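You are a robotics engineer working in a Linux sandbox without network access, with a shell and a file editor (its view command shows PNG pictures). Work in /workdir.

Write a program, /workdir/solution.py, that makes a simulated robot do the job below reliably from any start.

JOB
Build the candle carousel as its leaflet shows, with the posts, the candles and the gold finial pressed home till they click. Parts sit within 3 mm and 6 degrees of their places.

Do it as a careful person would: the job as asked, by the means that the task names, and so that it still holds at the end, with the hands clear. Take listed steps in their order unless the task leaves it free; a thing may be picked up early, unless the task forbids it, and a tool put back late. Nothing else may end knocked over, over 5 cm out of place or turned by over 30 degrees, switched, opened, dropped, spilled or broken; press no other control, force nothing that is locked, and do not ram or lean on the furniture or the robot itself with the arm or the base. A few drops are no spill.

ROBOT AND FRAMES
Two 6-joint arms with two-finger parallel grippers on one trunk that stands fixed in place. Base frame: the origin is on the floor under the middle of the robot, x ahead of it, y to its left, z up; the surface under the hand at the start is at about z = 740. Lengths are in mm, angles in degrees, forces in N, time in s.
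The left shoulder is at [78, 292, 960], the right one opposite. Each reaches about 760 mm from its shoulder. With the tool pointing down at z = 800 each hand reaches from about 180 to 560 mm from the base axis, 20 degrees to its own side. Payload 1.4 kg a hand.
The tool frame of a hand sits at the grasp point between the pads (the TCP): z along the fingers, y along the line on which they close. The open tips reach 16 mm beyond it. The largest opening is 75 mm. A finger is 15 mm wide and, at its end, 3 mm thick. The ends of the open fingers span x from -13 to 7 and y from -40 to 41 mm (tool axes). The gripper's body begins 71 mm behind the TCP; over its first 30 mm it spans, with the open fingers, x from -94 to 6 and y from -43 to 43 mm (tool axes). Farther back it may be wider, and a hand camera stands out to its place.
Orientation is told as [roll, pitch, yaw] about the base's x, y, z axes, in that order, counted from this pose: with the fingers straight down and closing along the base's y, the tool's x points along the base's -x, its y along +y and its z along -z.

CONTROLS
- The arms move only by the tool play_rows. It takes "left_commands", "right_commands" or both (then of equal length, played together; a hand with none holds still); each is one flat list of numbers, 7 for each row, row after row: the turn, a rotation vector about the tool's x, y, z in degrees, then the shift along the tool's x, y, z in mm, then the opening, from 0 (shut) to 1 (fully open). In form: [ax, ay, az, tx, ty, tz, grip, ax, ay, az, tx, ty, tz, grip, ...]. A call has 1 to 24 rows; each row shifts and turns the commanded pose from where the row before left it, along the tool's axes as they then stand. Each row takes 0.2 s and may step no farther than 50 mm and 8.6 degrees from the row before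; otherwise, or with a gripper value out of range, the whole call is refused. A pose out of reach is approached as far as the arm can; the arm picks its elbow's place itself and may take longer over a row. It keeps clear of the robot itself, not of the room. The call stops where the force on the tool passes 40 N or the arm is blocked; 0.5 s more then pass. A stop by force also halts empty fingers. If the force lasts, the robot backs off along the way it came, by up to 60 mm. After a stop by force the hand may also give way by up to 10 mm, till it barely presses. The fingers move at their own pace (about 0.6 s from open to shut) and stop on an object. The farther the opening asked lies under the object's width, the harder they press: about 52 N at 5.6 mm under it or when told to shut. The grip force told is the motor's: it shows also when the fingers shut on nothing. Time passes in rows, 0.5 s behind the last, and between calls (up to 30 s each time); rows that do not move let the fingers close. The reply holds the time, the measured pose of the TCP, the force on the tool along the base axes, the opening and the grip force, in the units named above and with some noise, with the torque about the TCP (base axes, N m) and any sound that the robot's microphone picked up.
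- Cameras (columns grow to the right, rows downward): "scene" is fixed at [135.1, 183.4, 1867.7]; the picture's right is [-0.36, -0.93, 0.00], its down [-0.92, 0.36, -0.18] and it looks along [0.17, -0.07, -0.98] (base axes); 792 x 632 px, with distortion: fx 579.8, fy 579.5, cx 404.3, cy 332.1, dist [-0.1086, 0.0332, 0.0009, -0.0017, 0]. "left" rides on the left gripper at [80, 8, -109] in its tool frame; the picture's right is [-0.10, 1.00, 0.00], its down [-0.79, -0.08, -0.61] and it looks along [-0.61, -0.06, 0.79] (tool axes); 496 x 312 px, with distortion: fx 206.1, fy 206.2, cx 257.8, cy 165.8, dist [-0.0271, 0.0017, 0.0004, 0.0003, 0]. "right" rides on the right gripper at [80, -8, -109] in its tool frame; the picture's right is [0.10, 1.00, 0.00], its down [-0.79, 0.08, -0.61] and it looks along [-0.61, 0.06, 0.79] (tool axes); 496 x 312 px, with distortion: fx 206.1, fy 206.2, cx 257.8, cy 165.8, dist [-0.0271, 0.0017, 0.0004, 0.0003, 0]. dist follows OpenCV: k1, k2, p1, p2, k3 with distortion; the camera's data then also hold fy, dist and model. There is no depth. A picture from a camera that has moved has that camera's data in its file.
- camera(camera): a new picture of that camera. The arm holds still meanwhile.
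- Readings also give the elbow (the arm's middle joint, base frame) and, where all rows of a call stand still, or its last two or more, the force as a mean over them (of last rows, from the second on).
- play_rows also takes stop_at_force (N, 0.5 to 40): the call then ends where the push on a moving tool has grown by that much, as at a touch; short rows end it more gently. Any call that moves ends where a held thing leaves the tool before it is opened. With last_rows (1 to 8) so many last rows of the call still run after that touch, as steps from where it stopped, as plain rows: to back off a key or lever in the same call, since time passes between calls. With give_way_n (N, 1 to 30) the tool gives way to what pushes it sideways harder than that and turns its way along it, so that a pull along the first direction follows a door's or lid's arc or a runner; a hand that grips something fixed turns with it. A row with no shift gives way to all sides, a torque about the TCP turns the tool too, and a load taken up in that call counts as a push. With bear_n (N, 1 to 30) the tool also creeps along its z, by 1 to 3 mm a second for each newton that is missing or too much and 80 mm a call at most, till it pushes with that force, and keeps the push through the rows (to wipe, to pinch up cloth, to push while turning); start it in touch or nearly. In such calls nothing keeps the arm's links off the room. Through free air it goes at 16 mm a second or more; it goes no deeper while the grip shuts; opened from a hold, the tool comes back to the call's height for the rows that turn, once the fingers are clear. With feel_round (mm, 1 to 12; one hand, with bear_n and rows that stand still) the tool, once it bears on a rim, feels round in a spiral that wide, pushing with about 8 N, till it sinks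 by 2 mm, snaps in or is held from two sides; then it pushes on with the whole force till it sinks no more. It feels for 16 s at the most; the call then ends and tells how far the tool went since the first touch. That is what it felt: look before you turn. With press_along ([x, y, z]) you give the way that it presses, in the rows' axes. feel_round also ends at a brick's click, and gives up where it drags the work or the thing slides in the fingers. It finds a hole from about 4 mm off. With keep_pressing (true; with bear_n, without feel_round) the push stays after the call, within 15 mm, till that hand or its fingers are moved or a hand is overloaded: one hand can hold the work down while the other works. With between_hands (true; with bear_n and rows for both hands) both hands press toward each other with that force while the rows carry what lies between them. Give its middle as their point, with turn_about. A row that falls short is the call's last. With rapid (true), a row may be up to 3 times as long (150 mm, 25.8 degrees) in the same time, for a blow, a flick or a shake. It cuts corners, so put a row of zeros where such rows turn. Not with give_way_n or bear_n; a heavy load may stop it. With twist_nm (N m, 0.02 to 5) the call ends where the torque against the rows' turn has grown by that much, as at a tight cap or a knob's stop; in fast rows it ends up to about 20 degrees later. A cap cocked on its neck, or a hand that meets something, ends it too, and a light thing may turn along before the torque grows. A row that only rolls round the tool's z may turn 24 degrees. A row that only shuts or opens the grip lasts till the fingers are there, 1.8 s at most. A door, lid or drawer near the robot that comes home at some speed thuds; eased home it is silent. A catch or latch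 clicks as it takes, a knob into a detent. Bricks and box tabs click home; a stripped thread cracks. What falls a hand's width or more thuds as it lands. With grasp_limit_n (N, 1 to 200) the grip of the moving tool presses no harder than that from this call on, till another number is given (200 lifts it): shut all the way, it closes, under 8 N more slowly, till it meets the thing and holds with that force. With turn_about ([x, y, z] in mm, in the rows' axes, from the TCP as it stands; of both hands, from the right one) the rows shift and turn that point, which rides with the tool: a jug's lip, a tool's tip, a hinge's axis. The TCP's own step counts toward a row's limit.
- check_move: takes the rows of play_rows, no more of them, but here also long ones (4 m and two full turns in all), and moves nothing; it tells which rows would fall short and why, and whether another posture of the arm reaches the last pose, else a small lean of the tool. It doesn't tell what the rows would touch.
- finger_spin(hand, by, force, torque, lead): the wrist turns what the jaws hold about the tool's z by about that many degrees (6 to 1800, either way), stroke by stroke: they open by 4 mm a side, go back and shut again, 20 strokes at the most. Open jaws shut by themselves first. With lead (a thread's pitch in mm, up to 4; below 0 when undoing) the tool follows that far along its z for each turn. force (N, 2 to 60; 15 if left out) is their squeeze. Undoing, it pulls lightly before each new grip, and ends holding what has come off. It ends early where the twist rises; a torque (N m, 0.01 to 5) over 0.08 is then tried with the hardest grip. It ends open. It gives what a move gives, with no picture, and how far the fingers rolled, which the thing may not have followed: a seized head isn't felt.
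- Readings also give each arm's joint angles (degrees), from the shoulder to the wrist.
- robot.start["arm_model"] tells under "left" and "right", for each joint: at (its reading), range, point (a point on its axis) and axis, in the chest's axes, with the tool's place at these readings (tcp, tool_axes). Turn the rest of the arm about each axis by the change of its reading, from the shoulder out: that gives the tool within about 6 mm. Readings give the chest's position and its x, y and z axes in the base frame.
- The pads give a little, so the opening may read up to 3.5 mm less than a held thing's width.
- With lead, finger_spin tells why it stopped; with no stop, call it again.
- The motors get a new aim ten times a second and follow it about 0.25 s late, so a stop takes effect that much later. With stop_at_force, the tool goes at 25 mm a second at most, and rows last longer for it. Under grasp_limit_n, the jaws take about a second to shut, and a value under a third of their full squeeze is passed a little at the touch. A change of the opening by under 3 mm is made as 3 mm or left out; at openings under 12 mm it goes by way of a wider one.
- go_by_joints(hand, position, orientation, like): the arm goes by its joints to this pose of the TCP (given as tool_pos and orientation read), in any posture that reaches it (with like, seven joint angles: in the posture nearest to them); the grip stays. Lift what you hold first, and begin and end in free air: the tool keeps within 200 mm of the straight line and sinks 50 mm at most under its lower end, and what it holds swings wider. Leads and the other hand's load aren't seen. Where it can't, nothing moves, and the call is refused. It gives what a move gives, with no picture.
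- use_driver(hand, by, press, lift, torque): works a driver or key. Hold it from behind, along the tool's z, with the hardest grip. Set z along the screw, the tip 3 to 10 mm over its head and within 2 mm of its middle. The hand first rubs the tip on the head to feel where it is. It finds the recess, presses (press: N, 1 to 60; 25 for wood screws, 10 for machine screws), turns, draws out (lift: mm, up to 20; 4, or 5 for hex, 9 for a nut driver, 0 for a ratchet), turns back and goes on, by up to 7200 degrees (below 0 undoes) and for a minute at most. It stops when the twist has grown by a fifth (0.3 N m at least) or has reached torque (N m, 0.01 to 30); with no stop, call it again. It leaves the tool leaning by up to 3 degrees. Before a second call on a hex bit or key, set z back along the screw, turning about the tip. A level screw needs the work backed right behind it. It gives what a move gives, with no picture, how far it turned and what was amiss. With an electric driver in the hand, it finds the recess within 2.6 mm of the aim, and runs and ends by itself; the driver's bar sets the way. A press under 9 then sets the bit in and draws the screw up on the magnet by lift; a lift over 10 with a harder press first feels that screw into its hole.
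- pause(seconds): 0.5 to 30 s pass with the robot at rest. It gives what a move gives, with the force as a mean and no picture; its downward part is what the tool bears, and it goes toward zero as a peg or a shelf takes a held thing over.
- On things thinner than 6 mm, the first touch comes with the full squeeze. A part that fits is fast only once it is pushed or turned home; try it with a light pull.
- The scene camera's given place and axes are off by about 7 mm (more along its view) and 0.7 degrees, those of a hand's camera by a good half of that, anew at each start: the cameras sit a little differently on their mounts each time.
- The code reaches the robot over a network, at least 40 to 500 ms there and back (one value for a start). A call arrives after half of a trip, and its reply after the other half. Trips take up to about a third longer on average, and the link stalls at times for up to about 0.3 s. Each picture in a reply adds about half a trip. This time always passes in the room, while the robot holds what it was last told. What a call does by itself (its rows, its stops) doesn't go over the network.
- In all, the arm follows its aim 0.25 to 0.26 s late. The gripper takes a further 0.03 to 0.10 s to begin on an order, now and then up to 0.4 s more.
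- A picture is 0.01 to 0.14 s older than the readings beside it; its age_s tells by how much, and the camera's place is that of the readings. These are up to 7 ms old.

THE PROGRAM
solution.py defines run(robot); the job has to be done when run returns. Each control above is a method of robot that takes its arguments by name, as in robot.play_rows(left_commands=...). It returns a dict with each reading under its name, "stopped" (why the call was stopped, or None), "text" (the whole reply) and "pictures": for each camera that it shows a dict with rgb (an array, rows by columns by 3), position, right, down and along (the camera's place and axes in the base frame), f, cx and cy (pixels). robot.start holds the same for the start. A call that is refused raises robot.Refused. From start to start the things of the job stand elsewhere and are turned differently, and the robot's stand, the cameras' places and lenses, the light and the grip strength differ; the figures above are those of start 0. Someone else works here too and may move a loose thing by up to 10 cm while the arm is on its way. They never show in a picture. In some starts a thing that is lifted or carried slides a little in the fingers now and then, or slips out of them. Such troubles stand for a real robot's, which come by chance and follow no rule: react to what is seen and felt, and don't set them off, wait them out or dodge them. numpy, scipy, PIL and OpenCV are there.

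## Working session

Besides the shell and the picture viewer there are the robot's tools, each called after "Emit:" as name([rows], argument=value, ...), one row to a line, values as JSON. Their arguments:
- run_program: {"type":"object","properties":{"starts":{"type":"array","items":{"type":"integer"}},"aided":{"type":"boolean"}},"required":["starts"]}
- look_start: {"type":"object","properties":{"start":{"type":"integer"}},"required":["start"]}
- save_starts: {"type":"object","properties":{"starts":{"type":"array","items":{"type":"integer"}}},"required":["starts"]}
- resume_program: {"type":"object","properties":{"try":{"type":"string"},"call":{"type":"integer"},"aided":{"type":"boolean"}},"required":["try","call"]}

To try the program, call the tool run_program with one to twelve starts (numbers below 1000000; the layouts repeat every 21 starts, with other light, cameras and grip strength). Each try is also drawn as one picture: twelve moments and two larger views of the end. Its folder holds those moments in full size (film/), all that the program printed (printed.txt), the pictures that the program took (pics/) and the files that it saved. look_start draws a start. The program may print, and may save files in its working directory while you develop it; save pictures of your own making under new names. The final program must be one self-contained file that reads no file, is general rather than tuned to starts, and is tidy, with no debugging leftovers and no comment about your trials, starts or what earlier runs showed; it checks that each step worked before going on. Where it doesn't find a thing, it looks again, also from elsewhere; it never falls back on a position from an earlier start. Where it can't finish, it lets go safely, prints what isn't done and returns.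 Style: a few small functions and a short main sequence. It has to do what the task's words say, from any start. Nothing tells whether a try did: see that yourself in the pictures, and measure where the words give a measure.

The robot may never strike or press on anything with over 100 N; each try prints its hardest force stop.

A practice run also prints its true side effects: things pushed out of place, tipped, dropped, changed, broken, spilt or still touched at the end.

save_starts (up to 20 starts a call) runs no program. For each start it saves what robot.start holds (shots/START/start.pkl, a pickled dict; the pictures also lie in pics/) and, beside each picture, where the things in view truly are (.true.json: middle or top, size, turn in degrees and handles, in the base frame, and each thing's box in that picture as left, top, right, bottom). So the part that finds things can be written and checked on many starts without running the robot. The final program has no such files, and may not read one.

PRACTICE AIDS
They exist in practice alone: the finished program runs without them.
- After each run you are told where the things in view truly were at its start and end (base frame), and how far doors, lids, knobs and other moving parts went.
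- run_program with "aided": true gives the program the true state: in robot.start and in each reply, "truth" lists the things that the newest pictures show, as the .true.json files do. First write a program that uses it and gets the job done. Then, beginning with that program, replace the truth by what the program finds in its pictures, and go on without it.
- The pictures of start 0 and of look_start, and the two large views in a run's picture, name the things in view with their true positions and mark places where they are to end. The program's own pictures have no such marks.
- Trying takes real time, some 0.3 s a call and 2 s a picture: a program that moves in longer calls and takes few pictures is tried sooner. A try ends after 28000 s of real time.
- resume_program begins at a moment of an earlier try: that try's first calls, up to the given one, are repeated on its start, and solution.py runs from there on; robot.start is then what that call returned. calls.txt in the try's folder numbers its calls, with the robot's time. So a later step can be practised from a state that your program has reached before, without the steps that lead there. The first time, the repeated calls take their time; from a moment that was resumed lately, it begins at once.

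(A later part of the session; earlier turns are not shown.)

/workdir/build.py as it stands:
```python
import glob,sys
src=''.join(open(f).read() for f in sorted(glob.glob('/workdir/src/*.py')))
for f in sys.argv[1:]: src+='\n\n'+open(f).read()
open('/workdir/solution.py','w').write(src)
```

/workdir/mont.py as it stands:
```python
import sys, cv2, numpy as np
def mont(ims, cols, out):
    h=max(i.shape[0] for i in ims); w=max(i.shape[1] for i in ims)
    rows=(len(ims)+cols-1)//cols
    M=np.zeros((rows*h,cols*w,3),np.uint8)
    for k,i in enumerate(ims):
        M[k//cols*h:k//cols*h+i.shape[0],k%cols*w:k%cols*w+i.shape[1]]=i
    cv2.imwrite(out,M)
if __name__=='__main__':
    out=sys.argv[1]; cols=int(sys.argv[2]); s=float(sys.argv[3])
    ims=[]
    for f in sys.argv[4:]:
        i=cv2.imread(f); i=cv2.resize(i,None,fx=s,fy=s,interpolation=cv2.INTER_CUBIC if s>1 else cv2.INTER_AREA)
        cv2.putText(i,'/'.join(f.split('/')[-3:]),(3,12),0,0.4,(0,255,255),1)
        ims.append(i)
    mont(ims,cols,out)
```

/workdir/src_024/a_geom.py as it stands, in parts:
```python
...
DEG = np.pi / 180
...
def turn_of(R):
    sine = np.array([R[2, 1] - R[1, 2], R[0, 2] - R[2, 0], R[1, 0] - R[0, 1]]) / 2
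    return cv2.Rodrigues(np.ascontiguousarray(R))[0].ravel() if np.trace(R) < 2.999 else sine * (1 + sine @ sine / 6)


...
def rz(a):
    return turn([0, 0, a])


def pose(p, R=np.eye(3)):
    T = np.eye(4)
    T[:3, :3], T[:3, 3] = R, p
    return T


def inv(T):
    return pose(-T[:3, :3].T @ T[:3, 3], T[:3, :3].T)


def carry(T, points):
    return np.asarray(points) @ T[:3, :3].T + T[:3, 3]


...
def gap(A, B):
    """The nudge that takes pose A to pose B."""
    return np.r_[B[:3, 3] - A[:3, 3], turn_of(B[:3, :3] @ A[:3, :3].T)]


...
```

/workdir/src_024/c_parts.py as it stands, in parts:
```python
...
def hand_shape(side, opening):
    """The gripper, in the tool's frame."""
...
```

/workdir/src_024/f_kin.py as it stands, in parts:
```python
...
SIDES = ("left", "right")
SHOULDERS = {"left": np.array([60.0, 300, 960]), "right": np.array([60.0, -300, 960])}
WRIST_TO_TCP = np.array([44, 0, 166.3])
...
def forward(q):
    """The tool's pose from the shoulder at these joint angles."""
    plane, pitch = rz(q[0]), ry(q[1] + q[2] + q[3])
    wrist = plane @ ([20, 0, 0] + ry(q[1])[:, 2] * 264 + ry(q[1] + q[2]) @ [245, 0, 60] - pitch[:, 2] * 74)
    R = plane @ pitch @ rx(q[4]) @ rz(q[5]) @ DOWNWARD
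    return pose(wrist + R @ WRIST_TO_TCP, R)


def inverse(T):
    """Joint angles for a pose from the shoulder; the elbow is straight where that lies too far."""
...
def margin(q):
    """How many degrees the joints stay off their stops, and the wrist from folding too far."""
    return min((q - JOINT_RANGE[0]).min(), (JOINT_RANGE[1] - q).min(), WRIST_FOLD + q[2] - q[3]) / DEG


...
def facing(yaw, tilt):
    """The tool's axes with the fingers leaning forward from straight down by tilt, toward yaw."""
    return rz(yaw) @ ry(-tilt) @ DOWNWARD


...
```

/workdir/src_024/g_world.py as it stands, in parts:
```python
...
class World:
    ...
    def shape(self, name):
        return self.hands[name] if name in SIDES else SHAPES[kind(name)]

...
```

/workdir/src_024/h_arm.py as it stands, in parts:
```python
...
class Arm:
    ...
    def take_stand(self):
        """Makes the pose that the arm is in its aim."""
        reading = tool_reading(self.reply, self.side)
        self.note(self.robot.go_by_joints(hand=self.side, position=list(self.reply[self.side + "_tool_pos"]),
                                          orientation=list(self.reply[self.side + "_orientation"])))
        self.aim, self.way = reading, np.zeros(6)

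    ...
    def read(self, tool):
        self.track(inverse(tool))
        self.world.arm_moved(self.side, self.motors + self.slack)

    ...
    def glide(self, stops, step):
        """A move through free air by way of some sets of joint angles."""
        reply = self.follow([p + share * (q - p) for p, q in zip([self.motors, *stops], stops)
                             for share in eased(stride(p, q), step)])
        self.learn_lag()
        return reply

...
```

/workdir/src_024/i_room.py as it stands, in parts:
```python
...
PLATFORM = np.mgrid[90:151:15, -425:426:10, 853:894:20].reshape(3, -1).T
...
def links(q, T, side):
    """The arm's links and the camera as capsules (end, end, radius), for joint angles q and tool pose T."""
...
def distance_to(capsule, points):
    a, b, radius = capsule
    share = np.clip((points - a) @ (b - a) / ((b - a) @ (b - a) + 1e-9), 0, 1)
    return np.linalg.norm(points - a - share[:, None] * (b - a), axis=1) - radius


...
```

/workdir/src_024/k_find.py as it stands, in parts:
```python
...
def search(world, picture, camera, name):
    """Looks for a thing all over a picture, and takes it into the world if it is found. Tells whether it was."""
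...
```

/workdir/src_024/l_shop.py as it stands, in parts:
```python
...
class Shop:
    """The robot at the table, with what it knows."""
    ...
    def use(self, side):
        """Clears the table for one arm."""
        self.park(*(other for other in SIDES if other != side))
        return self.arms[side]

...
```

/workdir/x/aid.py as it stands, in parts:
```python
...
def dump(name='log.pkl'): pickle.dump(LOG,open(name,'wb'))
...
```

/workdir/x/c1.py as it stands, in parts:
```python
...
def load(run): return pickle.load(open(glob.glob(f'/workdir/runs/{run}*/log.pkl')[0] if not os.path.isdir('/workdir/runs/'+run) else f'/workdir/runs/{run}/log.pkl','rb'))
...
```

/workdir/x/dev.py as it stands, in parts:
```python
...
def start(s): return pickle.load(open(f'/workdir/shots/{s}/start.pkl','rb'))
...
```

```bash
cd /workdir && cat x/t17.py; python3 x/t17.py 2>&1 | cut -c1-200 | tail -60; grep -h "ASTRAY" runs/02[1-4]*/log.txt | cut -c1-330 | sort | uniq -c | sort -rn | head -30
```

```text
exec(open('/workdir/x/t8.py').read().split("if __name__=='__main__':\n    W=")[0])
import re
np.set_printoptions(precision=0,suppress=True,linewidth=170)
rows=[]
for r in sorted(glob.glob('/workdir/runs/02[1-4]_*')):
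    try: L=pickle.load(open(r+'/log.pkl','rb'))
    except Exception: continue
    txt=open(r+'/log.txt').read().split('\n');bad=set()
    for k,l in enumerate(txt):
        if "robot's body" in l and 'travel' in l and (m:=re.match(r'\s+look (\d+)',txt[k+1])): bad.add(int(m[1]))
    for i,e in enumerate(L):
        if e['side']=='scene': continue
        a=pickle.loads(e['before'])[1][e['side']];q=a['motors'];T=pose(SHOULDERS[e['side']])@forward(q);hand=hand_shape(e['side'],42)
        if T[0,3]>420 or T[0,3]<150: continue
        near=carry(inv(T),PLATFORM);h=np.array([(near@p[:,:3].T+p[:,3]).max(1).min() for p,_ in hand.hulls]);c=np.array([distance_to(c,PLATFORM).min() for c in links(q,T,e['side'])])
        rows.append((min(h[9:].min(),c.min()),r[-11:],i,i in bad,h[9:],c,T[:3,3],q/DEG))
rows.sort(key=lambda r:r[0])
for r in rows[:16]+[r for r in rows[16:] if r[3]]: print(r[1],r[2],'BAD' if r[3] else 'ok ',*r[4:])
021_start16 146 ok  [10. 28.] [ 75.  75. 138. 159. 105.] [269.   4. 841.] [-67.  33.   7. -36.  12. -66.]
24_start205 134 ok  [10. 25.] [ 72.  72. 135. 157. 103.] [268.   7. 838.] [-67.  33.   8. -37.  12. -67.]
022_start24 141 ok  [73. 92.] [128. 128. 164.  11.  28.] [231. 250. 766.] [ -8.  28.  42. -53.  -4.  20.]
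/021_start4 127 ok  [78. 87.] [77. 77. 92. 11. 28.] [327. 205. 806.] [ -28.    1.   67. -105.   19.   21.]
/021_start4 115 ok  [77. 90.] [79. 79. 94. 12. 29.] [328. 206. 807.] [ -27.    0.   67. -105.   19.   21.]
/021_start4 103 ok  [76. 92.] [81. 81. 96. 12. 29.] [329. 205. 809.] [ -28.    0.   66. -104.   20.   22.]
24_start215 112 ok  [78. 96.] [117. 117. 153.  13.  30.] [ 314. -372.  845.] [-25.  -7.  56. -74.  24.  40.]
022_start24 14 ok  [19. 35.] [ 73.  73. 111.  13.  30.] [232. 262. 848.] [ 73.  47. -11. -82.  -0.  -5.]
022_start26 101 ok  [62. 80.] [ 94.  94. 123.  13.  30.] [ 313. -373.  812.] [-25.  -1.  61. -84.  24.  41.]
24_start215 114 ok  [65. 81.] [ 96.  96. 125.  14.  31.] [ 314. -371.  813.] [-25.  -1.  60. -84.  24.  40.]
022_start26 99 ok  [78. 94.] [117. 117. 153.  14.  31.] [ 314. -373.  845.] [-25.  -7.  56. -74.  24.  41.]
022_start13 30 ok  [37. 55.] [ 81.  81. 112.  14.  31.] [279. -92. 857.] [ -64.   19.   35. -102.   10.   10.]
022_start26 22 ok  [15. 30.] [ 70.  70. 110.  14.  31.] [227. 135. 845.] [ 68.  24.  27. -95.   3.   2.]
023_start25 128 ok  [15. 27.] [23. 23. 78. 83. 55.] [242. 360. 790.] [ 50.  19.  55. -60. -23.  63.]
/021_start4 139 ok  [81. 87.] [76. 76. 89. 15. 32.] [330. 205. 803.] [ -28.    2.   67. -107.   20.   21.]
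023_start25 14 ok  [18. 34.] [ 70.  70. 108.  16.  33.] [235. 208. 845.] [ 71.  37.   8. -90.  -1.  -2.]
023_start25 127 BAD [22. 25.] [16. 16. 51. 72. 53.] [240. 357. 755.] [ 50.  28.  56. -70. -23.  62.]
021_start15 145 BAD [65. 59.] [60. 60. 89. 20. 36.] [325. -20. 794.] [ 57.  25.  38. -90. -36. -56.]
24_start214 139 BAD [20. 32.] [22. 22. 69. 72. 59.] [240. 358. 772.] [ 47.  21.  56. -66. -20.  60.]
023_start19 107 BAD [20. 34.] [49. 49. 88. 73. 71.] [221.  73. 775.] [-49.  13.  54. -85. -21. -46.]
24_start214 145 BAD [21. 33.] [25. 25. 74. 77. 64.] [242. 359. 772.] [ 44.  17.  58. -67. -16.  65.]
24_start214 138 BAD [34. 46.] [43. 43. 97. 67. 72.] [241. 354. 794.] [ 43.  15.  54. -59. -17.  53.]
023_start25 126 BAD [34. 46.] [40. 40. 90. 64. 71.] [241. 352. 786.] [ 43.  19.  53. -60. -19.  52.]
24_start214 144 BAD [35. 47.] [ 48.  48. 102.  71.  77.] [242. 355. 794.] [ 40.  12.  55. -60. -14.  57.]
      8    ASTRAY stopped in row 4 (right hand): the arm was blocked; the commanded pose is now the measured one heard: snap / stopped in row 4 (right hand): the arm was blocked; the commanded pose is now the measured one
      3    ASTRAY stopped in row 4 (left hand): the arm was blocked; the commanded pose is now the measured one stopped in row 4 (left hand): the arm was blocked; the commanded pose is now the measured one
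      2    ASTRAY stopped in row 4 (right hand): the arm was blocked; the commanded pose is now the measured one stopped in row 4 (right hand): the arm was blocked; the commanded pose is now the measured one
      2    ASTRAY None left hand out of reach, approached as far as the arm can: row 7 (row 7: the arm would meet the robot's body; short by 4.0 mm and 2.0 degrees)
      2    ASTRAY None left hand out of reach, approached as far as the arm can: row 1 (row 1: the arm would meet the robot's body; short by 5.0 mm and 2.0 degrees)
      2    ASTRAY None left hand out of reach, approached as far as the arm can: row 1 (row 1: the arm would meet the robot's body; short by 3.0 mm and 2.0 degrees)
      1    ASTRAY stopped in row 9 (left hand): the force on the tool passed its limit at 40 N (the readings are from after the stop); the commanded pose is now the measured one stopped in row 9 (left hand): the force on the tool passed its limit at 40 N (the readings are from after the stop); the commanded pose is now the measured one
      1    ASTRAY stopped in row 7 (left hand): the held thing left the tool; the commanded pose is now the measured one stopped in row 7 (left hand): the held thing left the tool; the commanded pose is now the measured one
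      1    ASTRAY stopped in row 4 (left hand): the arm was blocked; the commanded pose is now the measured one heard: snap / stopped in row 4 (left hand): the arm was blocked; the commanded pose is now the measured one
      1    ASTRAY stopped in row 13 (left hand): the held thing left the tool; the commanded pose is now the measured one stopped in row 13 (left hand): the held thing left the tool; the commanded pose is now the measured one
      1    ASTRAY stopped in row 12 (right hand): the held thing left the tool; the commanded pose is now the measured one stopped in row 12 (right hand): the held thing left the tool; the commanded pose is now the measured one
      1    ASTRAY stopped in row 12 (left hand): the held thing left the tool; the commanded pose is now the measured one stopped in row 12 (left hand): the held thing left the tool; the commanded pose is now the measured one
      1    ASTRAY None left hand out of reach, approached as far as the arm can: row 9 (row 9: the arm would meet the robot's body; short by 4.0 mm and 2.0 degrees)
      1    ASTRAY None left hand out of reach, approached as far as the arm can: row 8 (row 8: the arm would meet the robot's body; short by 5.0 mm and 0.0 degrees)
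      1    ASTRAY None left hand out of reach, approached as far as the arm can: row 7 (row 7: the arm would meet the robot's body; short by 7.0 mm and 1.0 degrees)
      1    ASTRAY None left hand out of reach, approached as far as the arm can: row 3 (row 3: the arm would meet the robot's body; short by 5.0 mm and 2.0 degrees)
      1    ASTRAY None left hand out of reach, approached as far as the arm can: row 20 (row 20: the arm would meet the robot's body; short by 1.0 mm and 4.0 degrees)
      1    ASTRAY None left hand out of reach, approached as far as the arm can: row 2 (row 2: the arm would meet the robot's body; short by 3.0 mm and 1.0 degrees)
      1    ASTRAY None left hand out of reach, approached as far as the arm can: row 14 (row 14: the arm would meet the robot's body; short by 6.0 mm and 0.0 degrees)
      1    ASTRAY None left hand out of reach, approached as far as the arm can: row 12 (row 12: the arm would meet the robot's body; short by 2.0 mm and 7.0 degrees)
      1    ASTRAY None left hand out of reach, approached as far as the arm can: row 12 (row 12: the arm would meet the robot's body; short by 2.0 mm and 6.0 degrees)
      1    ASTRAY None left hand out of reach, approached as far as the arm can: row 1 (row 1: the arm would meet the robot's body; short by 8.0 mm and 0.0 degrees)
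      1    ASTRAY None left hand out of reach, approached as far as the arm can: row 1 (row 1: the arm would meet the robot's body; short by 5.0 mm and 1.0 degrees)
      1    ASTRAY None left hand out of reach, approached as far as the arm can: row 1 (row 1: the arm would meet the robot's body; short by 5.0 mm and 0.0 degrees)
      1    ASTRAY None left hand out of reach, approached as far as the arm can: row 1 (row 1: the arm would meet the robot's body; short by 4.0 mm and 0.0 degrees)
```

```bash
cd /workdir && cat mk.py && cat > x/r20.py <<'E'
def run(robot):
    import re
    rng=np.random.default_rng(int(abs(robot.start['left_tool_pos'][0]*10)));out=[]
    S=Shop(robot);W=S.world
    for side in SIDES:
        arm=S.use(side);sg=1 if side=='left' else -1
        for bearing in (-60,-35,0,35,60):
            b=sg*bearing*DEG
            H=pose(rz(b)@[330+60*(abs(bearing)>50),0,-30],facing(b,15*DEG));arm.glide([inverse(H)],40);arm.take_stand()
            home=arm.aim
            for call in range(45):
                tests=[]
                while len(tests)<5:
                    q=np.array([b/DEG+rng.uniform(-20,20),rng.uniform(-15,60),rng.uniform(0,80),rng.uniform(-130,-25),rng.normal(0,20),rng.normal(0,45)])*DEG
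                    if margin(q)<5 or not -65*DEG<q[1:4].sum()<45*DEG: continue
                    T=forward(q);p=T[:3,3]+SHOULDERS[side]
                    if not 748<p[2]<900 or p[0]>380 or p[0]<170 or np.linalg.norm(gap(home,T)[3:])>70*DEG or np.linalg.norm(gap(home,T)[:3])>390: continue
                    Tw=pose(SHOULDERS[side])@T;hand=hand_shape(side,42);near=carry(inv(Tw),PLATFORM[::3])
                    c=min([(near@pl[:,:3].T+pl[:,3]).max(1).min() for pl,_ in hand.hulls]+[distance_to(c,PLATFORM[::3]).min() for c in links(q,Tw,side)])
                    if -10<c<80: tests.append(q)
                rows=[];cur=home
                for q in tests:
                    for T in (forward(q),home):
                        st=inv(cur)@T;cur=T;rows+=[*(turn_of(st[:3,:3])/DEG),*st[:3,3],42/75]
                try: r=robot.check_move(**{side+'_commands':[float(v) for v in rows]});txt=r['text']
                except robot.Refused as e: txt='REFUSED '+str(e)
                out.append((side,inverse(home),tests,txt))
                if call<1: print(txt[:600])
        S.parked.discard(side)
    pickle.dump(out,open('checks.pkl','wb'))
E
python3 mk.py x/r20.py
```

```text
import sys,json,subprocess,glob
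# mk.py runfile [start ...]: builds solution.py with the aids; TRUTH from the saved start of that layout
args=sys.argv[1:];extra=['x/aid.py']
if len(args)>1:
    th={}
    for s in (int(args[1])%21,int(args[1])%21+21):
        for f in glob.glob(f'shots/{s}/pics/000_*.true.json'):
            for t in json.load(open(f))['things']: th[(t['name'],tuple(t['centre']))]={k:t[k] for k in('name','centre','yaw','tilt')}
    open('x/_truth.py','w').write('TRUTH='+repr(list(th.values()))+'\n');extra.append('x/_truth.py');print(len(th),'things')
subprocess.run(['python3','build.py']+extra+[args[0]])
```

Emit:
run_program(starts=[3,11])

```text
start 3: the program ran to its end; ended at 187 s after 476 calls; force stops 0; side effects: none; picture: runs/025_start3/film.png
truly, at the start (base frame, mm): carousel base middle [451.0, -2.0, 768.0], turned -87.0 degrees; carousel turntable middle [463.0, 260.0, 829.0], turned -101.0 degrees; wooden fir tree middle [464.0, 156.0, 771.0], turned 149.0 degrees; wooden toadstool middle [265.0, 329.0, 763.0], turned 45.0 degrees; wooden toadstool middle [360.0, 243.0, 763.0], turned -159.0 degrees; green bridge middle [279.0, 70.0, 747.0], turned 70.0 degrees; carousel fan wheel middle [367.0, -321.0, 752.0], turned -177.0 degrees; turned post middle [577.0, -229.0, 818.0], turned -93.0 degrees; turned post middle [573.0, -289.0, 818.0], turned -93.0 degrees; red carousel candle middle [520.0, -166.0, 778.0], turned -93.0 degrees; red carousel candle middle [517.0, -226.0, 778.0], turned -93.0 degrees; red carousel candle middle [513.0, -285.0, 778.0], turned -93.0 degrees; red carousel candle middle [580.0, -169.0, 778.0], turned -93.0 degrees; gold finial middle [232.0, 249.0, 751.0], turned -168.0 degrees; drilled storage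 block middle [547.0, -227.0, 751.0], turned -93.0 degrees
truly, at the end (base frame, mm): carousel base middle [451.0, -2.0, 768.0], turned -87.0 degrees; carousel turntable middle [463.0, 260.0, 829.0], turned -101.0 degrees; wooden fir tree middle [464.0, 156.0, 771.0], turned 149.0 degrees; wooden toadstool middle [265.0, 329.0, 763.0], turned 45.0 degrees; wooden toadstool middle [360.0, 243.0, 763.0], turned -159.0 degrees; green bridge middle [279.0, 70.0, 747.0], turned 70.0 degrees; carousel fan wheel middle [367.0, -321.0, 752.0], turned -177.0 degrees; turned post middle [577.0, -229.0, 818.0], turned -93.0 degrees; turned post middle [573.0, -289.0, 818.0], turned -93.0 degrees; red carousel candle middle [520.0, -166.0, 778.0], turned -93.0 degrees; red carousel candle middle [517.0, -226.0, 778.0], turned -93.0 degrees; red carousel candle middle [513.0, -285.0, 778.0], turned -93.0 degrees; red carousel candle middle [580.0, -169.0, 778.0], turned -93.0 degrees; gold finial middle [232.0, 249.0, 751.0], turned -168.0 degrees
left hand would fall short: row 1, 5, 6, 7, 8 (row 1: the arm would meet the robot's body; short by 26.0 mm and 8.0 degrees; another posture of the arm reaches the last pose)
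every row is in reach
left hand would fall short: row 5, 9 (row 5: the arm would meet the robot's body; short by 41.0 mm and 4.0 degrees; another posture of the arm reaches the last pose)
left hand would fall short: row 3 (row 3: the arm would meet the robot's body; short by 39.0 mm and 6.0 degrees; another posture of the arm reaches the last pose)
left hand would fall short: row 5 (row 5: the arm would meet the robot's body; short by 3.0 mm and 1.0 degrees; another posture of the arm reaches the last pose)
right hand would fall short: row 1, 2 (row 1: the arm would meet the robot's body; short by 66.0 mm and 13.0 degrees; another posture of the arm reaches the last pose)
right hand would fall short: row 3, 7 (row 3: the arm would meet the robot's body; short by 12.0 mm and 2.0 degrees; another posture of the arm reaches the last pose)
right hand would fall short: row 7 (row 7: the arm would meet the robot's body; short by 5.0 mm and 1.0 degrees; another posture of the arm reaches the last pose)
right hand would fall short: row 3, 9 (row 3: the arm would meet the robot's body; short by 4.0 mm and 1.0 degrees; another posture of the arm reaches the last pose)
right hand would fall short: row 1 (row 1: the arm would meet the robot's body; short by 14.0 mm and 3.0 degrees; another posture of the arm reaches the last pose)

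start 11: the program ran to its end; ended at 122 s after 475 calls; force stops 0; side effects: none; picture: runs/025_start11/film.png
truly, at the start (base frame, mm): carousel base middle [463.0, 62.0, 768.0], turned -92.0 degrees; carousel turntable middle [492.0, 313.0, 829.0], turned 118.0 degrees; wooden fir tree middle [352.0, 299.0, 771.0], turned 165.0 degrees; wooden toadstool middle [312.0, 372.0, 763.0], turned 176.0 degrees; wooden toadstool middle [264.0, 213.0, 763.0], turned -38.0 degrees; green bridge middle [306.0, 70.0, 747.0], turned -92.0 degrees; carousel fan wheel middle [352.0, -227.0, 752.0], turned -2.0 degrees; turned post middle [597.0, -191.0, 818.0], turned -120.0 degrees; turned post middle [567.0, -243.0, 818.0], turned -120.0 degrees; red carousel candle middle [576.0, -109.0, 778.0], turned -120.0 degrees; red carousel candle middle [545.0, -161.0, 778.0], turned -120.0 degrees; red carousel candle middle [515.0, -212.0, 778.0], turned -120.0 degrees; red carousel candle middle [627.0, -139.0, 778.0], turned -120.0 degrees; gold finial middle [366.0, 243.0, 751.0], turned 60.0 degrees
truly, at the end (base frame, mm): carousel base middle [463.0, 62.0, 768.0], turned -92.0 degrees; carousel turntable middle [492.0, 313.0, 829.0], turned 118.0 degrees; wooden fir tree middle [352.0, 299.0, 771.0], turned 165.0 degrees; wooden toadstool middle [312.0, 372.0, 763.0], turned 176.0 degrees; wooden toadstool middle [264.0, 213.0, 763.0], turned -38.0 degrees; green bridge middle [306.0, 70.0, 747.0], turned -92.0 degrees; carousel fan wheel middle [352.0, -227.0, 752.0], turned -2.0 degrees; turned post middle [597.0, -191.0, 818.0], turned -120.0 degrees; turned post middle [567.0, -243.0, 818.0], turned -120.0 degrees; red carousel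 candle middle [576.0, -109.0, 778.0], turned -120.0 degrees; red carousel candle middle [545.0, -161.0, 778.0], turned -120.0 degrees; red carousel candle middle [515.0, -212.0, 778.0], turned -120.0 degrees; red carousel candle middle [627.0, -139.0, 778.0], turned -120.0 degrees; gold finial middle [366.0, 243.0, 751.0], turned 60.0 degrees
left hand would fall short: row 3, 4, 9, 10 (row 3: the arm would meet the robot's body; short by 30.0 mm and 11.0 degrees; another posture of the arm reaches the last pose)
left hand would fall short: row 1, 2, 9 (row 1: the arm would meet the robot's body; short by 57.0 mm and 8.0 degrees; another posture of the arm reaches the last pose)
left hand would fall short: row 3, 7 (row 3: the arm would meet the robot's body; short by 17.0 mm and 3.0 degrees; another posture of the arm reaches the last pose)
every row is in reach
every row is in reach
right hand would fall short: row 3, 4, 5, 6, 7, 9 (row 3: the arm would meet the robot's body; short by 73.0 mm and 12.0 degrees; another posture of the arm reaches the last pose)
right hand would fall short: row 1, 7, 8 (row 1: the arm would meet the robot's body; short by 18.0 mm and 3.0 degrees; another posture of the arm reaches the last pose)
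every row is in reach
right hand would fall short: row 7 (row 7: the arm would meet the robot's body; short by 16.0 mm and 3.0 degrees; another posture of the arm reaches the last pose)
right hand would fall short: row 1, 3 (row 1: the arm would meet the robot's body; short by 22.0 mm and 3.0 degrees; another posture of the arm reaches the last pose)
```

```bash
cd /workdir && cat > x/t19.py <<'E'
exec(open('/workdir/x/dev.py').read())
import re,pickle
np.set_printoptions(precision=0,suppress=True,linewidth=170)
def data(r):
    rows=[]
    for side,home,tests,txt in pickle.load(open(f'/workdir/runs/{r}/checks.pkl','rb')):
        if 'REFUSED' in txt: continue
        m=re.search(r'fall short: row ([\d, ]+)',txt);bad={int(v) for v in m[1].split(',') if v.strip()} if m else set()
        for k,q in enumerate(tests):
            if 2*k in bad: continue
            rows.append((side,q,2*k+1 in bad,2*k+2 in bad))
    return rows
def parts(side,q,P):
    T=pose(SHOULDERS[side])@forward(q);hand=hand_shape(side,42);near=carry(inv(T),P)
    h=np.array([(near@p[:,:3].T+p[:,3]).max(1).min() for p,_ in hand.hulls]);c=np.array([distance_to(c,P).min() for c in links(q,T,side)])
    return np.r_[h[:9].min(),h[9:],c]
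if __name__=='__main__':
  for r in ('025_start3','025_start11'):
    rows=data(r);C=np.array([parts(s,q,PLATFORM) for s,q,*_ in rows]);bad=np.array([r[2] for r in rows]);c=C.min(1)
    print(r,len(rows),bad.sum())
    for lo in range(-10,80,10):
        m=(c>=lo)&(c<lo+10);print(lo,m.sum(),bad[m].sum(),'  by part',[f'{bad[m&(C.argmin(1)==k)].sum()}/{(m&(C.argmin(1)==k)).sum()}' for k in range(C.shape[1])])
    for k in np.argsort(-c*bad)[:10]:
        s,q,*b=rows[k];T=pose(SHOULDERS[s])@forward(q);print(s,b,C[k],T[:3,3],q/DEG,'wrist',carry(T,-WRIST_TO_TCP))
E
python3 x/t19.py
```

```text
025_start3 2081 450
-10 246 165   by part ['31/33', '31/32', '4/4', '6/9', '2/3', '0/0', '78/152', '13/13']
0 216 94   by part ['32/43', '14/18', '3/3', '2/4', '0/1', '0/0', '34/138', '9/9']
10 221 54   by part ['37/77', '5/13', '0/6', '0/1', '0/1', '0/0', '8/119', '4/4']
20 274 28   by part ['15/83', '0/13', '0/4', '0/3', '3/4', '0/1', '10/165', '0/1']
30 254 8   by part ['4/97', '0/15', '0/11', '0/2', '1/4', '0/0', '3/125', '0/0']
40 207 0   by part ['0/60', '0/20', '0/16', '0/0', '0/0', '0/1', '0/110', '0/0']
50 204 0   by part ['0/80', '0/11', '0/15', '0/0', '0/2', '0/0', '0/96', '0/0']
60 180 0   by part ['0/80', '0/8', '0/13', '0/0', '0/0', '0/1', '0/78', '0/0']
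70 87 0   by part ['0/36', '0/7', '0/1', '0/0', '0/0', '0/1', '0/42', '0/0']
right [True, False] [ 35.  46.  66. 123. 123. 165.  90. 107.] [ 198. -362.  781.] [-28.  45.  26. -26.  -8. -50.] wrist [ 316. -437.  881.]
right [True, False] [ 35.  41.  60. 102. 102. 145.  99. 116.] [ 201. -225.  776.] [ 32.  37.  32. -34.   8.  56.] wrist [ 295. -151.  900.]
right [True, False] [ 35.  39.  55. 120. 120. 148.  34.  51.] [193. -93. 773.] [ 44.  48.  13. -32.  19.  -3.] wrist [314. -55. 888.]
right [True, False] [ 35.  38.  55.  88.  88. 142.  33.  50.] [ 224. -240.  843.] [-15.   5.  55. -51.  36.  -5.] wrist [ 259. -354.  968.]
right [True, False] [112.  87.  43.  45.  32.  33.  51.  55.] [ 315. -476.  760.] [ -48.   23.   64. -127.   27.    3.] wrist [ 220. -480.  904.]
left [True, False] [ 32.  40.  64. 123. 123. 173.  36.  53.] [185. 355. 799.] [ 13.  34.  37. -35.  13.  14.] wrist [317. 357. 909.]
left [True, False] [ 31.  33.  50. 101. 101. 160.  42.  59.] [196. 257. 838.] [-16.  -7.  56. -47.   0.   8.] wrist [ 244.  248. 1003.]
left [True, False] [ 45.  49.  65. 101. 101. 150.  30.  47.] [236. 217. 855.] [  4.  -9.  59. -59. -32.  12.] wrist [252. 314. 996.]
right [True, False] [29. 33. 47. 60. 60. 83. 76. 83.] [217. 162. 775.] [ 65.  44.   7. -82.  24.  21.] wrist [246.  99. 933.]
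left [True, True] [89. 64. 37. 32. 29. 43. 39. 39.] [296. 477. 773.] [  46.   14.   69. -123.  -22.  -26.] wrist [213. 457. 922.]
025_start11 2080 466
-10 261 172   by part ['29/31', '39/39', '1/1', '7/10', '3/3', '0/0', '75/159', '18/18']
0 202 99   by part ['42/49', '15/17', '0/0', '3/5', '1/4', '0/0', '32/121', '6/6']
10 236 64   by part ['27/59', '10/16', '1/6', '0/1', '0/1', '1/1', '23/149', '2/3']
20 232 22   by part ['12/87', '2/17', '0/5', '0/1', '0/1', '0/1', '8/119', '0/1']
30 256 3   by part ['3/88', '0/14', '0/14', '0/2', '0/0', '0/2', '0/136', '0/0']
40 207 1   by part ['1/71', '0/10', '0/14', '0/2', '0/1', '0/4', '0/105', '0/0']
50 211 0   by part ['0/77', '0/14', '0/14', '0/0', '0/1', '0/3', '0/102', '0/0']
60 152 0   by part ['0/65', '0/8', '0/8', '0/0', '0/1', '0/2', '0/68', '0/0']
70 94 0   by part ['0/45', '0/2', '0/4', '0/0', '0/0', '0/1', '0/42', '0/0']
right [True, False] [ 43.  47.  64. 127. 127. 184.  66.  83.] [ 228. -248.  878.] [ -8. -11.  53. -44.  24.  -9.] wrist [ 254. -326. 1029.]
left [True, False] [ 35.  46.  62. 111. 111. 160. 112. 118.] [188. 449. 781.] [ 43.  38.  26. -29.  22.  77.] wrist [281. 504. 914.]
left [True, True] [ 33.  40.  54. 111. 111. 134.  52.  69.] [188. 134. 755.] [-44.  53.  13. -29. -14. -13.] wrist [305.  64. 860.]
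right [True, False] [ 30.  34.  53. 111. 111. 172.  61.  78.] [ 188. -253.  855.] [  2.  -8.  54. -41.  13.  -5.] wrist [ 250. -292. 1011.]
right [True, True] [47. 40. 46. 48. 47. 53. 28. 37.] [287. 204. 798.] [  67.   44.   15. -111.  -12.  -37.] wrist [235. 104. 928.]
left [True, False] [51. 28. 33. 45. 42. 50. 29. 38.] [265. 468. 769.] [  29.   11.   73. -122.   20.   10.] wrist [234. 396. 921.]
left [True, False] [ 30.  29.  48.  91.  91. 146.  28.  41.] [180. 351. 818.] [ 35.  36.  33. -26. -15. -24.] wrist [280. 454. 912.]
right [True, False] [28. 31. 43. 51. 45. 46. 71. 69.] [214.  24. 778.] [  50.   26.   55. -124.   37.   13.] wrist [244. -83. 909.]
left [True, True] [ 39.  45.  60.  80.  80. 108.  28.  42.] [240. 361. 760.] [-15.  31.  52. -66.  50.  54.] wrist [274. 242. 880.]
right [True, False] [ 27.  31.  55. 110. 110. 165.  44.  61.] [ 189. -294.  813.] [ 11.  22.  44. -39.  -3.  12.] wrist [ 297. -256.  942.]
```

```bash
cd /workdir && cat > x/t20.py <<'E'
exec(open('/workdir/x/t19.py').read().split("if __name__")[0])
from scipy.optimize import minimize
rows=data('025_start3')+data('025_start11');bad=np.array([r[2] for r in rows])
# sample points on hand hull corners / capsules, distance to a box
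hand={s:hand_shape(s,42) for s in SIDES}
def pts(side,q):
    T=pose(SHOULDERS[side])@forward(q);sg=1 if side=='left' else -1
    out=[carry(T,[(0,0,10),(-5,0,-20),(-20,0,-50)]),carry(T,[(-75,y,-80) for y in(-25,25)]+[(-10,y,-80) for y in(-25,25)]),carry(T,[(-44,0,-120),(-44,0,-166),(-44,0,-143)])]
    for a,b,r in links(q,T,side)[:4]: out.append(a+np.linspace(0,1,5)[:,None]*(b-a))
    return out
P=[pts(s,q) for s,q,*_ in rows];G=[np.array([p[k] for p in P]) for k in range(7)]
def clear(v):
    X,Z0,Z1,Y=v[:4];out=[]
    for g,r in zip(G,v[4:]):
        d=np.stack([g[...,0]-X,np.abs(g[...,1])-Y,np.maximum(Z0-g[...,2],g[...,2]-Z1)],-1)
        out.append((np.linalg.norm(np.maximum(d,0),axis=-1)+np.minimum(d.max(-1),0)).min(1)-r)
    return np.array(out).T
def loss(v):
    c=clear(v).min(1);return np.logaddexp(0,np.where(bad,c,-c)/4).mean()+1e-5*np.sum((v-v0)**2)/100
v0=np.array([150,853,893,425,20,35,45,44,44,48,25.])
r=minimize(loss,v0,method='Powell');print(r.x,r.fun);C=clear(r.x);c=C.min(1)
for lo in range(-20,40,5):
    m=(c>=lo)&(c<lo+5);print(lo,m.sum(),bad[m].sum(),[f'{bad[m&(C.argmin(1)==k)].sum()}/{(m&(C.argmin(1)==k)).sum()}' for k in range(7)])
for k in np.argsort(-c*bad)[:8]:
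    s,q,*b=rows[k];T=pose(SHOULDERS[s])@forward(q);print(s,b,C[k],T[:3,3],q/DEG,'cam',G[6][k,0])
E
python3 x/t20.py
```

```text
[152. 793. 850. 419.  37.  50.  45.  55.  44.  48.  23.] 0.1666842996062658
-20 119 110 ['29/36', '61/63', '0/0', '2/2', '0/0', '0/0', '18/18']
-15 124 101 ['37/49', '42/53', '0/0', '0/0', '0/0', '0/0', '22/22']
-10 151 114 ['29/46', '47/65', '0/0', '0/1', '0/0', '0/0', '38/39']
-5 178 126 ['30/51', '38/57', '0/0', '2/2', '0/0', '0/0', '56/68']
0 194 65 ['27/62', '15/45', '0/0', '1/3', '0/0', '0/0', '22/84']
5 201 47 ['23/60', '21/60', '0/0', '0/0', '0/0', '0/0', '3/81']
10 197 18 ['8/64', '7/52', '0/0', '0/0', '0/0', '0/0', '3/81']
15 193 4 ['3/54', '1/50', '0/0', '0/0', '0/0', '0/0', '0/89']
20 173 0 ['0/47', '0/59', '0/0', '0/0', '0/0', '0/0', '0/67']
25 209 0 ['0/48', '0/58', '0/0', '0/1', '0/0', '0/0', '0/102']
30 220 2 ['0/53', '2/46', '0/0', '0/5', '0/0', '0/0', '0/116']
35 182 1 ['1/41', '0/46', '0/0', '0/4', '0/0', '0/0', '0/91']
left [True, False] [ 49.  46. 106. 122. 133. 189.  75.] [236. 217. 855.] [  4.  -9.  59. -59. -32.  12.] cam [131. 263. 948.]
right [True, False] [ 43.  65. 128. 150. 162. 223. 111.] [ 228. -248.  878.] [ -8. -11.  53. -44.  24.  -9.] cam [ 131. -278.  984.]
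right [True, False] [ 37.  50. 107. 129. 140. 199.  69.] [ 226. -297.  831.] [ -7.  -4.  55. -52.  10.   9.] cam [ 135. -330.  943.]
left [True, True] [ 53.  33.  85.  84.  96. 160.  59.] [235. 223. 880.] [ 23.  -0.  61. -55. -59.  -8.] cam [118. 295. 933.]
right [True, False] [ 35.  31.  90. 104. 115. 176.  78.] [ 224. -240.  843.] [-15.   5.  55. -51.  36.  -5.] cam [ 136. -290.  951.]
left [True, False] [ 60.  20.  63.  70.  81. 148.  78.] [251. 282. 875.] [ 41. -12.  69. -66. -52.  19.] cam [124. 278. 951.]
left [True, False] [ 18.  19.  81. 109. 120. 180.  47.] [207.  -3. 828.] [-61.  18.  29. -64.  -7.  -4.] cam [177. 112. 916.]
left [True, True] [ 17.  21.  81.  98. 110. 150.  62.] [188. 134. 755.] [-44.  53.  13. -29. -14. -13.] cam [227. 174. 892.]
```

```bash
cd /workdir && cat > x/t21.py <<'E'
exec(open('/workdir/x/t19.py').read().split("if __name__")[0])
from scipy.optimize import minimize
rows=data('025_start3')+data('025_start11');bad=np.array([r[2] for r in rows])
def prep(rows):
    T=np.array([pose(SHOULDERS[s])@forward(q) for s,q,*_ in rows]);sg=np.array([1 if r[0]=='left' else -1 for r in rows])
    K=np.array([[a+np.linspace(0,1,5)[:,None]*(b-a) for a,b,r in links(q,t,s)[:4]] for (s,q,*_),t in zip(rows,T)])
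    return T,sg,K
def clear(v,T,sg,K):
    X,Z0,Z1,Y,R,ZT=v[:6];out=[]
    sph=[np.einsum('nij,kj->nki',T[:,:3,:3],np.array(p))+T[:,None,:3,3] for p in ([(v[6],0,v[7])],[(v[9],0,v[10])],[(v[12],0,v[13])])]
    for g,r in zip(sph+[K[:,k] for k in range(4)],[v[8],v[11],v[14],v[15],44,48,v[16]]):
        d=np.stack([g[...,0]-X,np.abs(g[...,1])-Y,np.maximum(Z0-g[...,2],g[...,2]-Z1)],-1)
        slab=np.linalg.norm(np.maximum(d,0),axis=-1)+np.minimum(d.max(-1),0)
        col=np.linalg.norm(np.stack([g[...,0]-60,g[...,1]-300*sg[:,None],g[...,2]-np.clip(g[...,2],850,ZT)],-1),axis=-1)-R
        out.append(np.minimum(slab,col).min(1)-r)
    return np.array(out).T
A=prep(rows)
def loss(v):
    c=clear(v,*A).min(1);return np.logaddexp(0,np.where(bad,c,-c)/3).mean()+1e-5*np.sum((v-v0)**2)/100
v0=np.array([150,800,860,425,55,980, -5,-15,35, -40,-80,70, -44,-140,50, 50,25.])
r=minimize(loss,v0,method='BFGS',options=dict(eps=.3,maxiter=150));print(r.x,r.fun);C=clear(r.x,*A);c=C.min(1)
for lo in range(-15,25,5):
    m=(c>=lo)&(c<lo+5);print(lo,m.sum(),bad[m].sum(),[f'{bad[m&(C.argmin(1)==k)].sum()}/{(m&(C.argmin(1)==k)).sum()}' for k in range(7)])
for k in np.argsort(-c*bad)[:6]:
    s,q,*b=rows[k];T=pose(SHOULDERS[s])@forward(q);print(s,b,C[k],T[:3,3],q/DEG)
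real=[('left',[50,28,56,-70,-23,62]),('right',[57,25,38,-90,-36,-56]),('left',[47,21,56,-66,-20,60]),('left',[-49,13,54,-85,-21,-46]),('left',[43,15,54,-59,-17,53]),('left',[40,12,55,-60,-14,57]),
('left',[-67,33,7,-36,12,-66]),('left',[-8,28,42,-53,-4,20]),('left',[-28,1,67,-105,19,21]),('right',[-25,-7,56,-74,24,40]),('right',[73,47,-11,-82,0,-5]),('right',[68,24,27,-95,3,2]),('left',[50,19,55,-60,-23,63])]
print(clear(r.x,*prep([(s,np.array(q)*DEG) for s,q in real])))
E
python3 x/t21.py
```

```text
[ 158.  793.  848.  429.   49.  980.  -26.   -3.   48.  -49.  -51.   77.  -44. -140.   48.   48.   20.] 0.1028344648691514
-15 109 107 ['12/12', '53/55', '0/0', '1/1', '0/0', '0/0', '41/41']
-10 129 108 ['17/23', '48/57', '0/0', '0/0', '0/0', '0/0', '43/49']
-5 151 104 ['21/32', '35/55', '2/2', '0/1', '0/0', '0/0', '46/61']
0 194 71 ['13/34', '31/66', '0/1', '0/1', '0/0', '0/0', '27/92']
5 196 25 ['8/31', '9/59', '0/1', '1/1', '0/0', '0/0', '7/104']
10 205 7 ['2/42', '1/56', '0/0', '0/0', '0/0', '0/0', '4/107']
15 192 0 ['0/35', '0/53', '0/1', '0/0', '0/0', '0/0', '0/103']
20 217 0 ['0/41', '0/67', '0/0', '0/0', '0/0', '0/1', '0/108']
right [True, False] [ 13.  18.  94. 113. 117. 162.  60.] [193. -93. 773.] [ 44.  48.  13. -32.  19.  -3.]
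left [True, True] [121.  73.  40.  30.  34.  54.  12.] [311. -34. 756.] [ -59.   35.   47. -128.   26.   42.]
right [True, False] [ 45.  43. 108. 109. 113. 111.  12.] [ 226. -297.  831.] [ -7.  -4.  55. -52.  10.   9.]
right [True, False] [ 36.  13.  52.  69.  73. 123.  12.] [ 225. -150.  774.] [ 47.  13.  54. -74.  -6.   2.]
left [True, False] [ 55.  51.  99.  96. 100.  93.  12.] [236. 217. 855.] [  4.  -9.  59. -59. -32.  12.]
left [True, False] [ 35.  11.  36.  47.  51. 107.  29.] [218.  38. 766.] [-64.  49.   3. -33.  15.  19.]
[[ 37. -22.   0.  13.  17.  79.  83.]
 [134.  88.  77.  76.  81. 124.   0.]
 [ 32. -17.  17.  34.  38. 102.  89.]
 [  9. -19.  50.  70.  74. 122.  69.]
 [ 29.  -7.  42.  61.  65. 123.  93.]
 [ 33.  -3.  50.  69.  73. 118.  96.]
 [ 44.  -2.  87. 109. 113. 180. 182.]
 [ 53.  55. 111. 126. 130. 158.  43.]
 [138.  97.  95.  98.  84.  73.   5.]
 [130. 106. 135. 130. 124. 105.  38.]
 [ 31.  24.  89. 105. 109. 151.  13.]
 [ 28.  20.  89. 106. 110. 154.  18.]
 [ 25. -23.  20.  40.  44. 111. 107.]]
```

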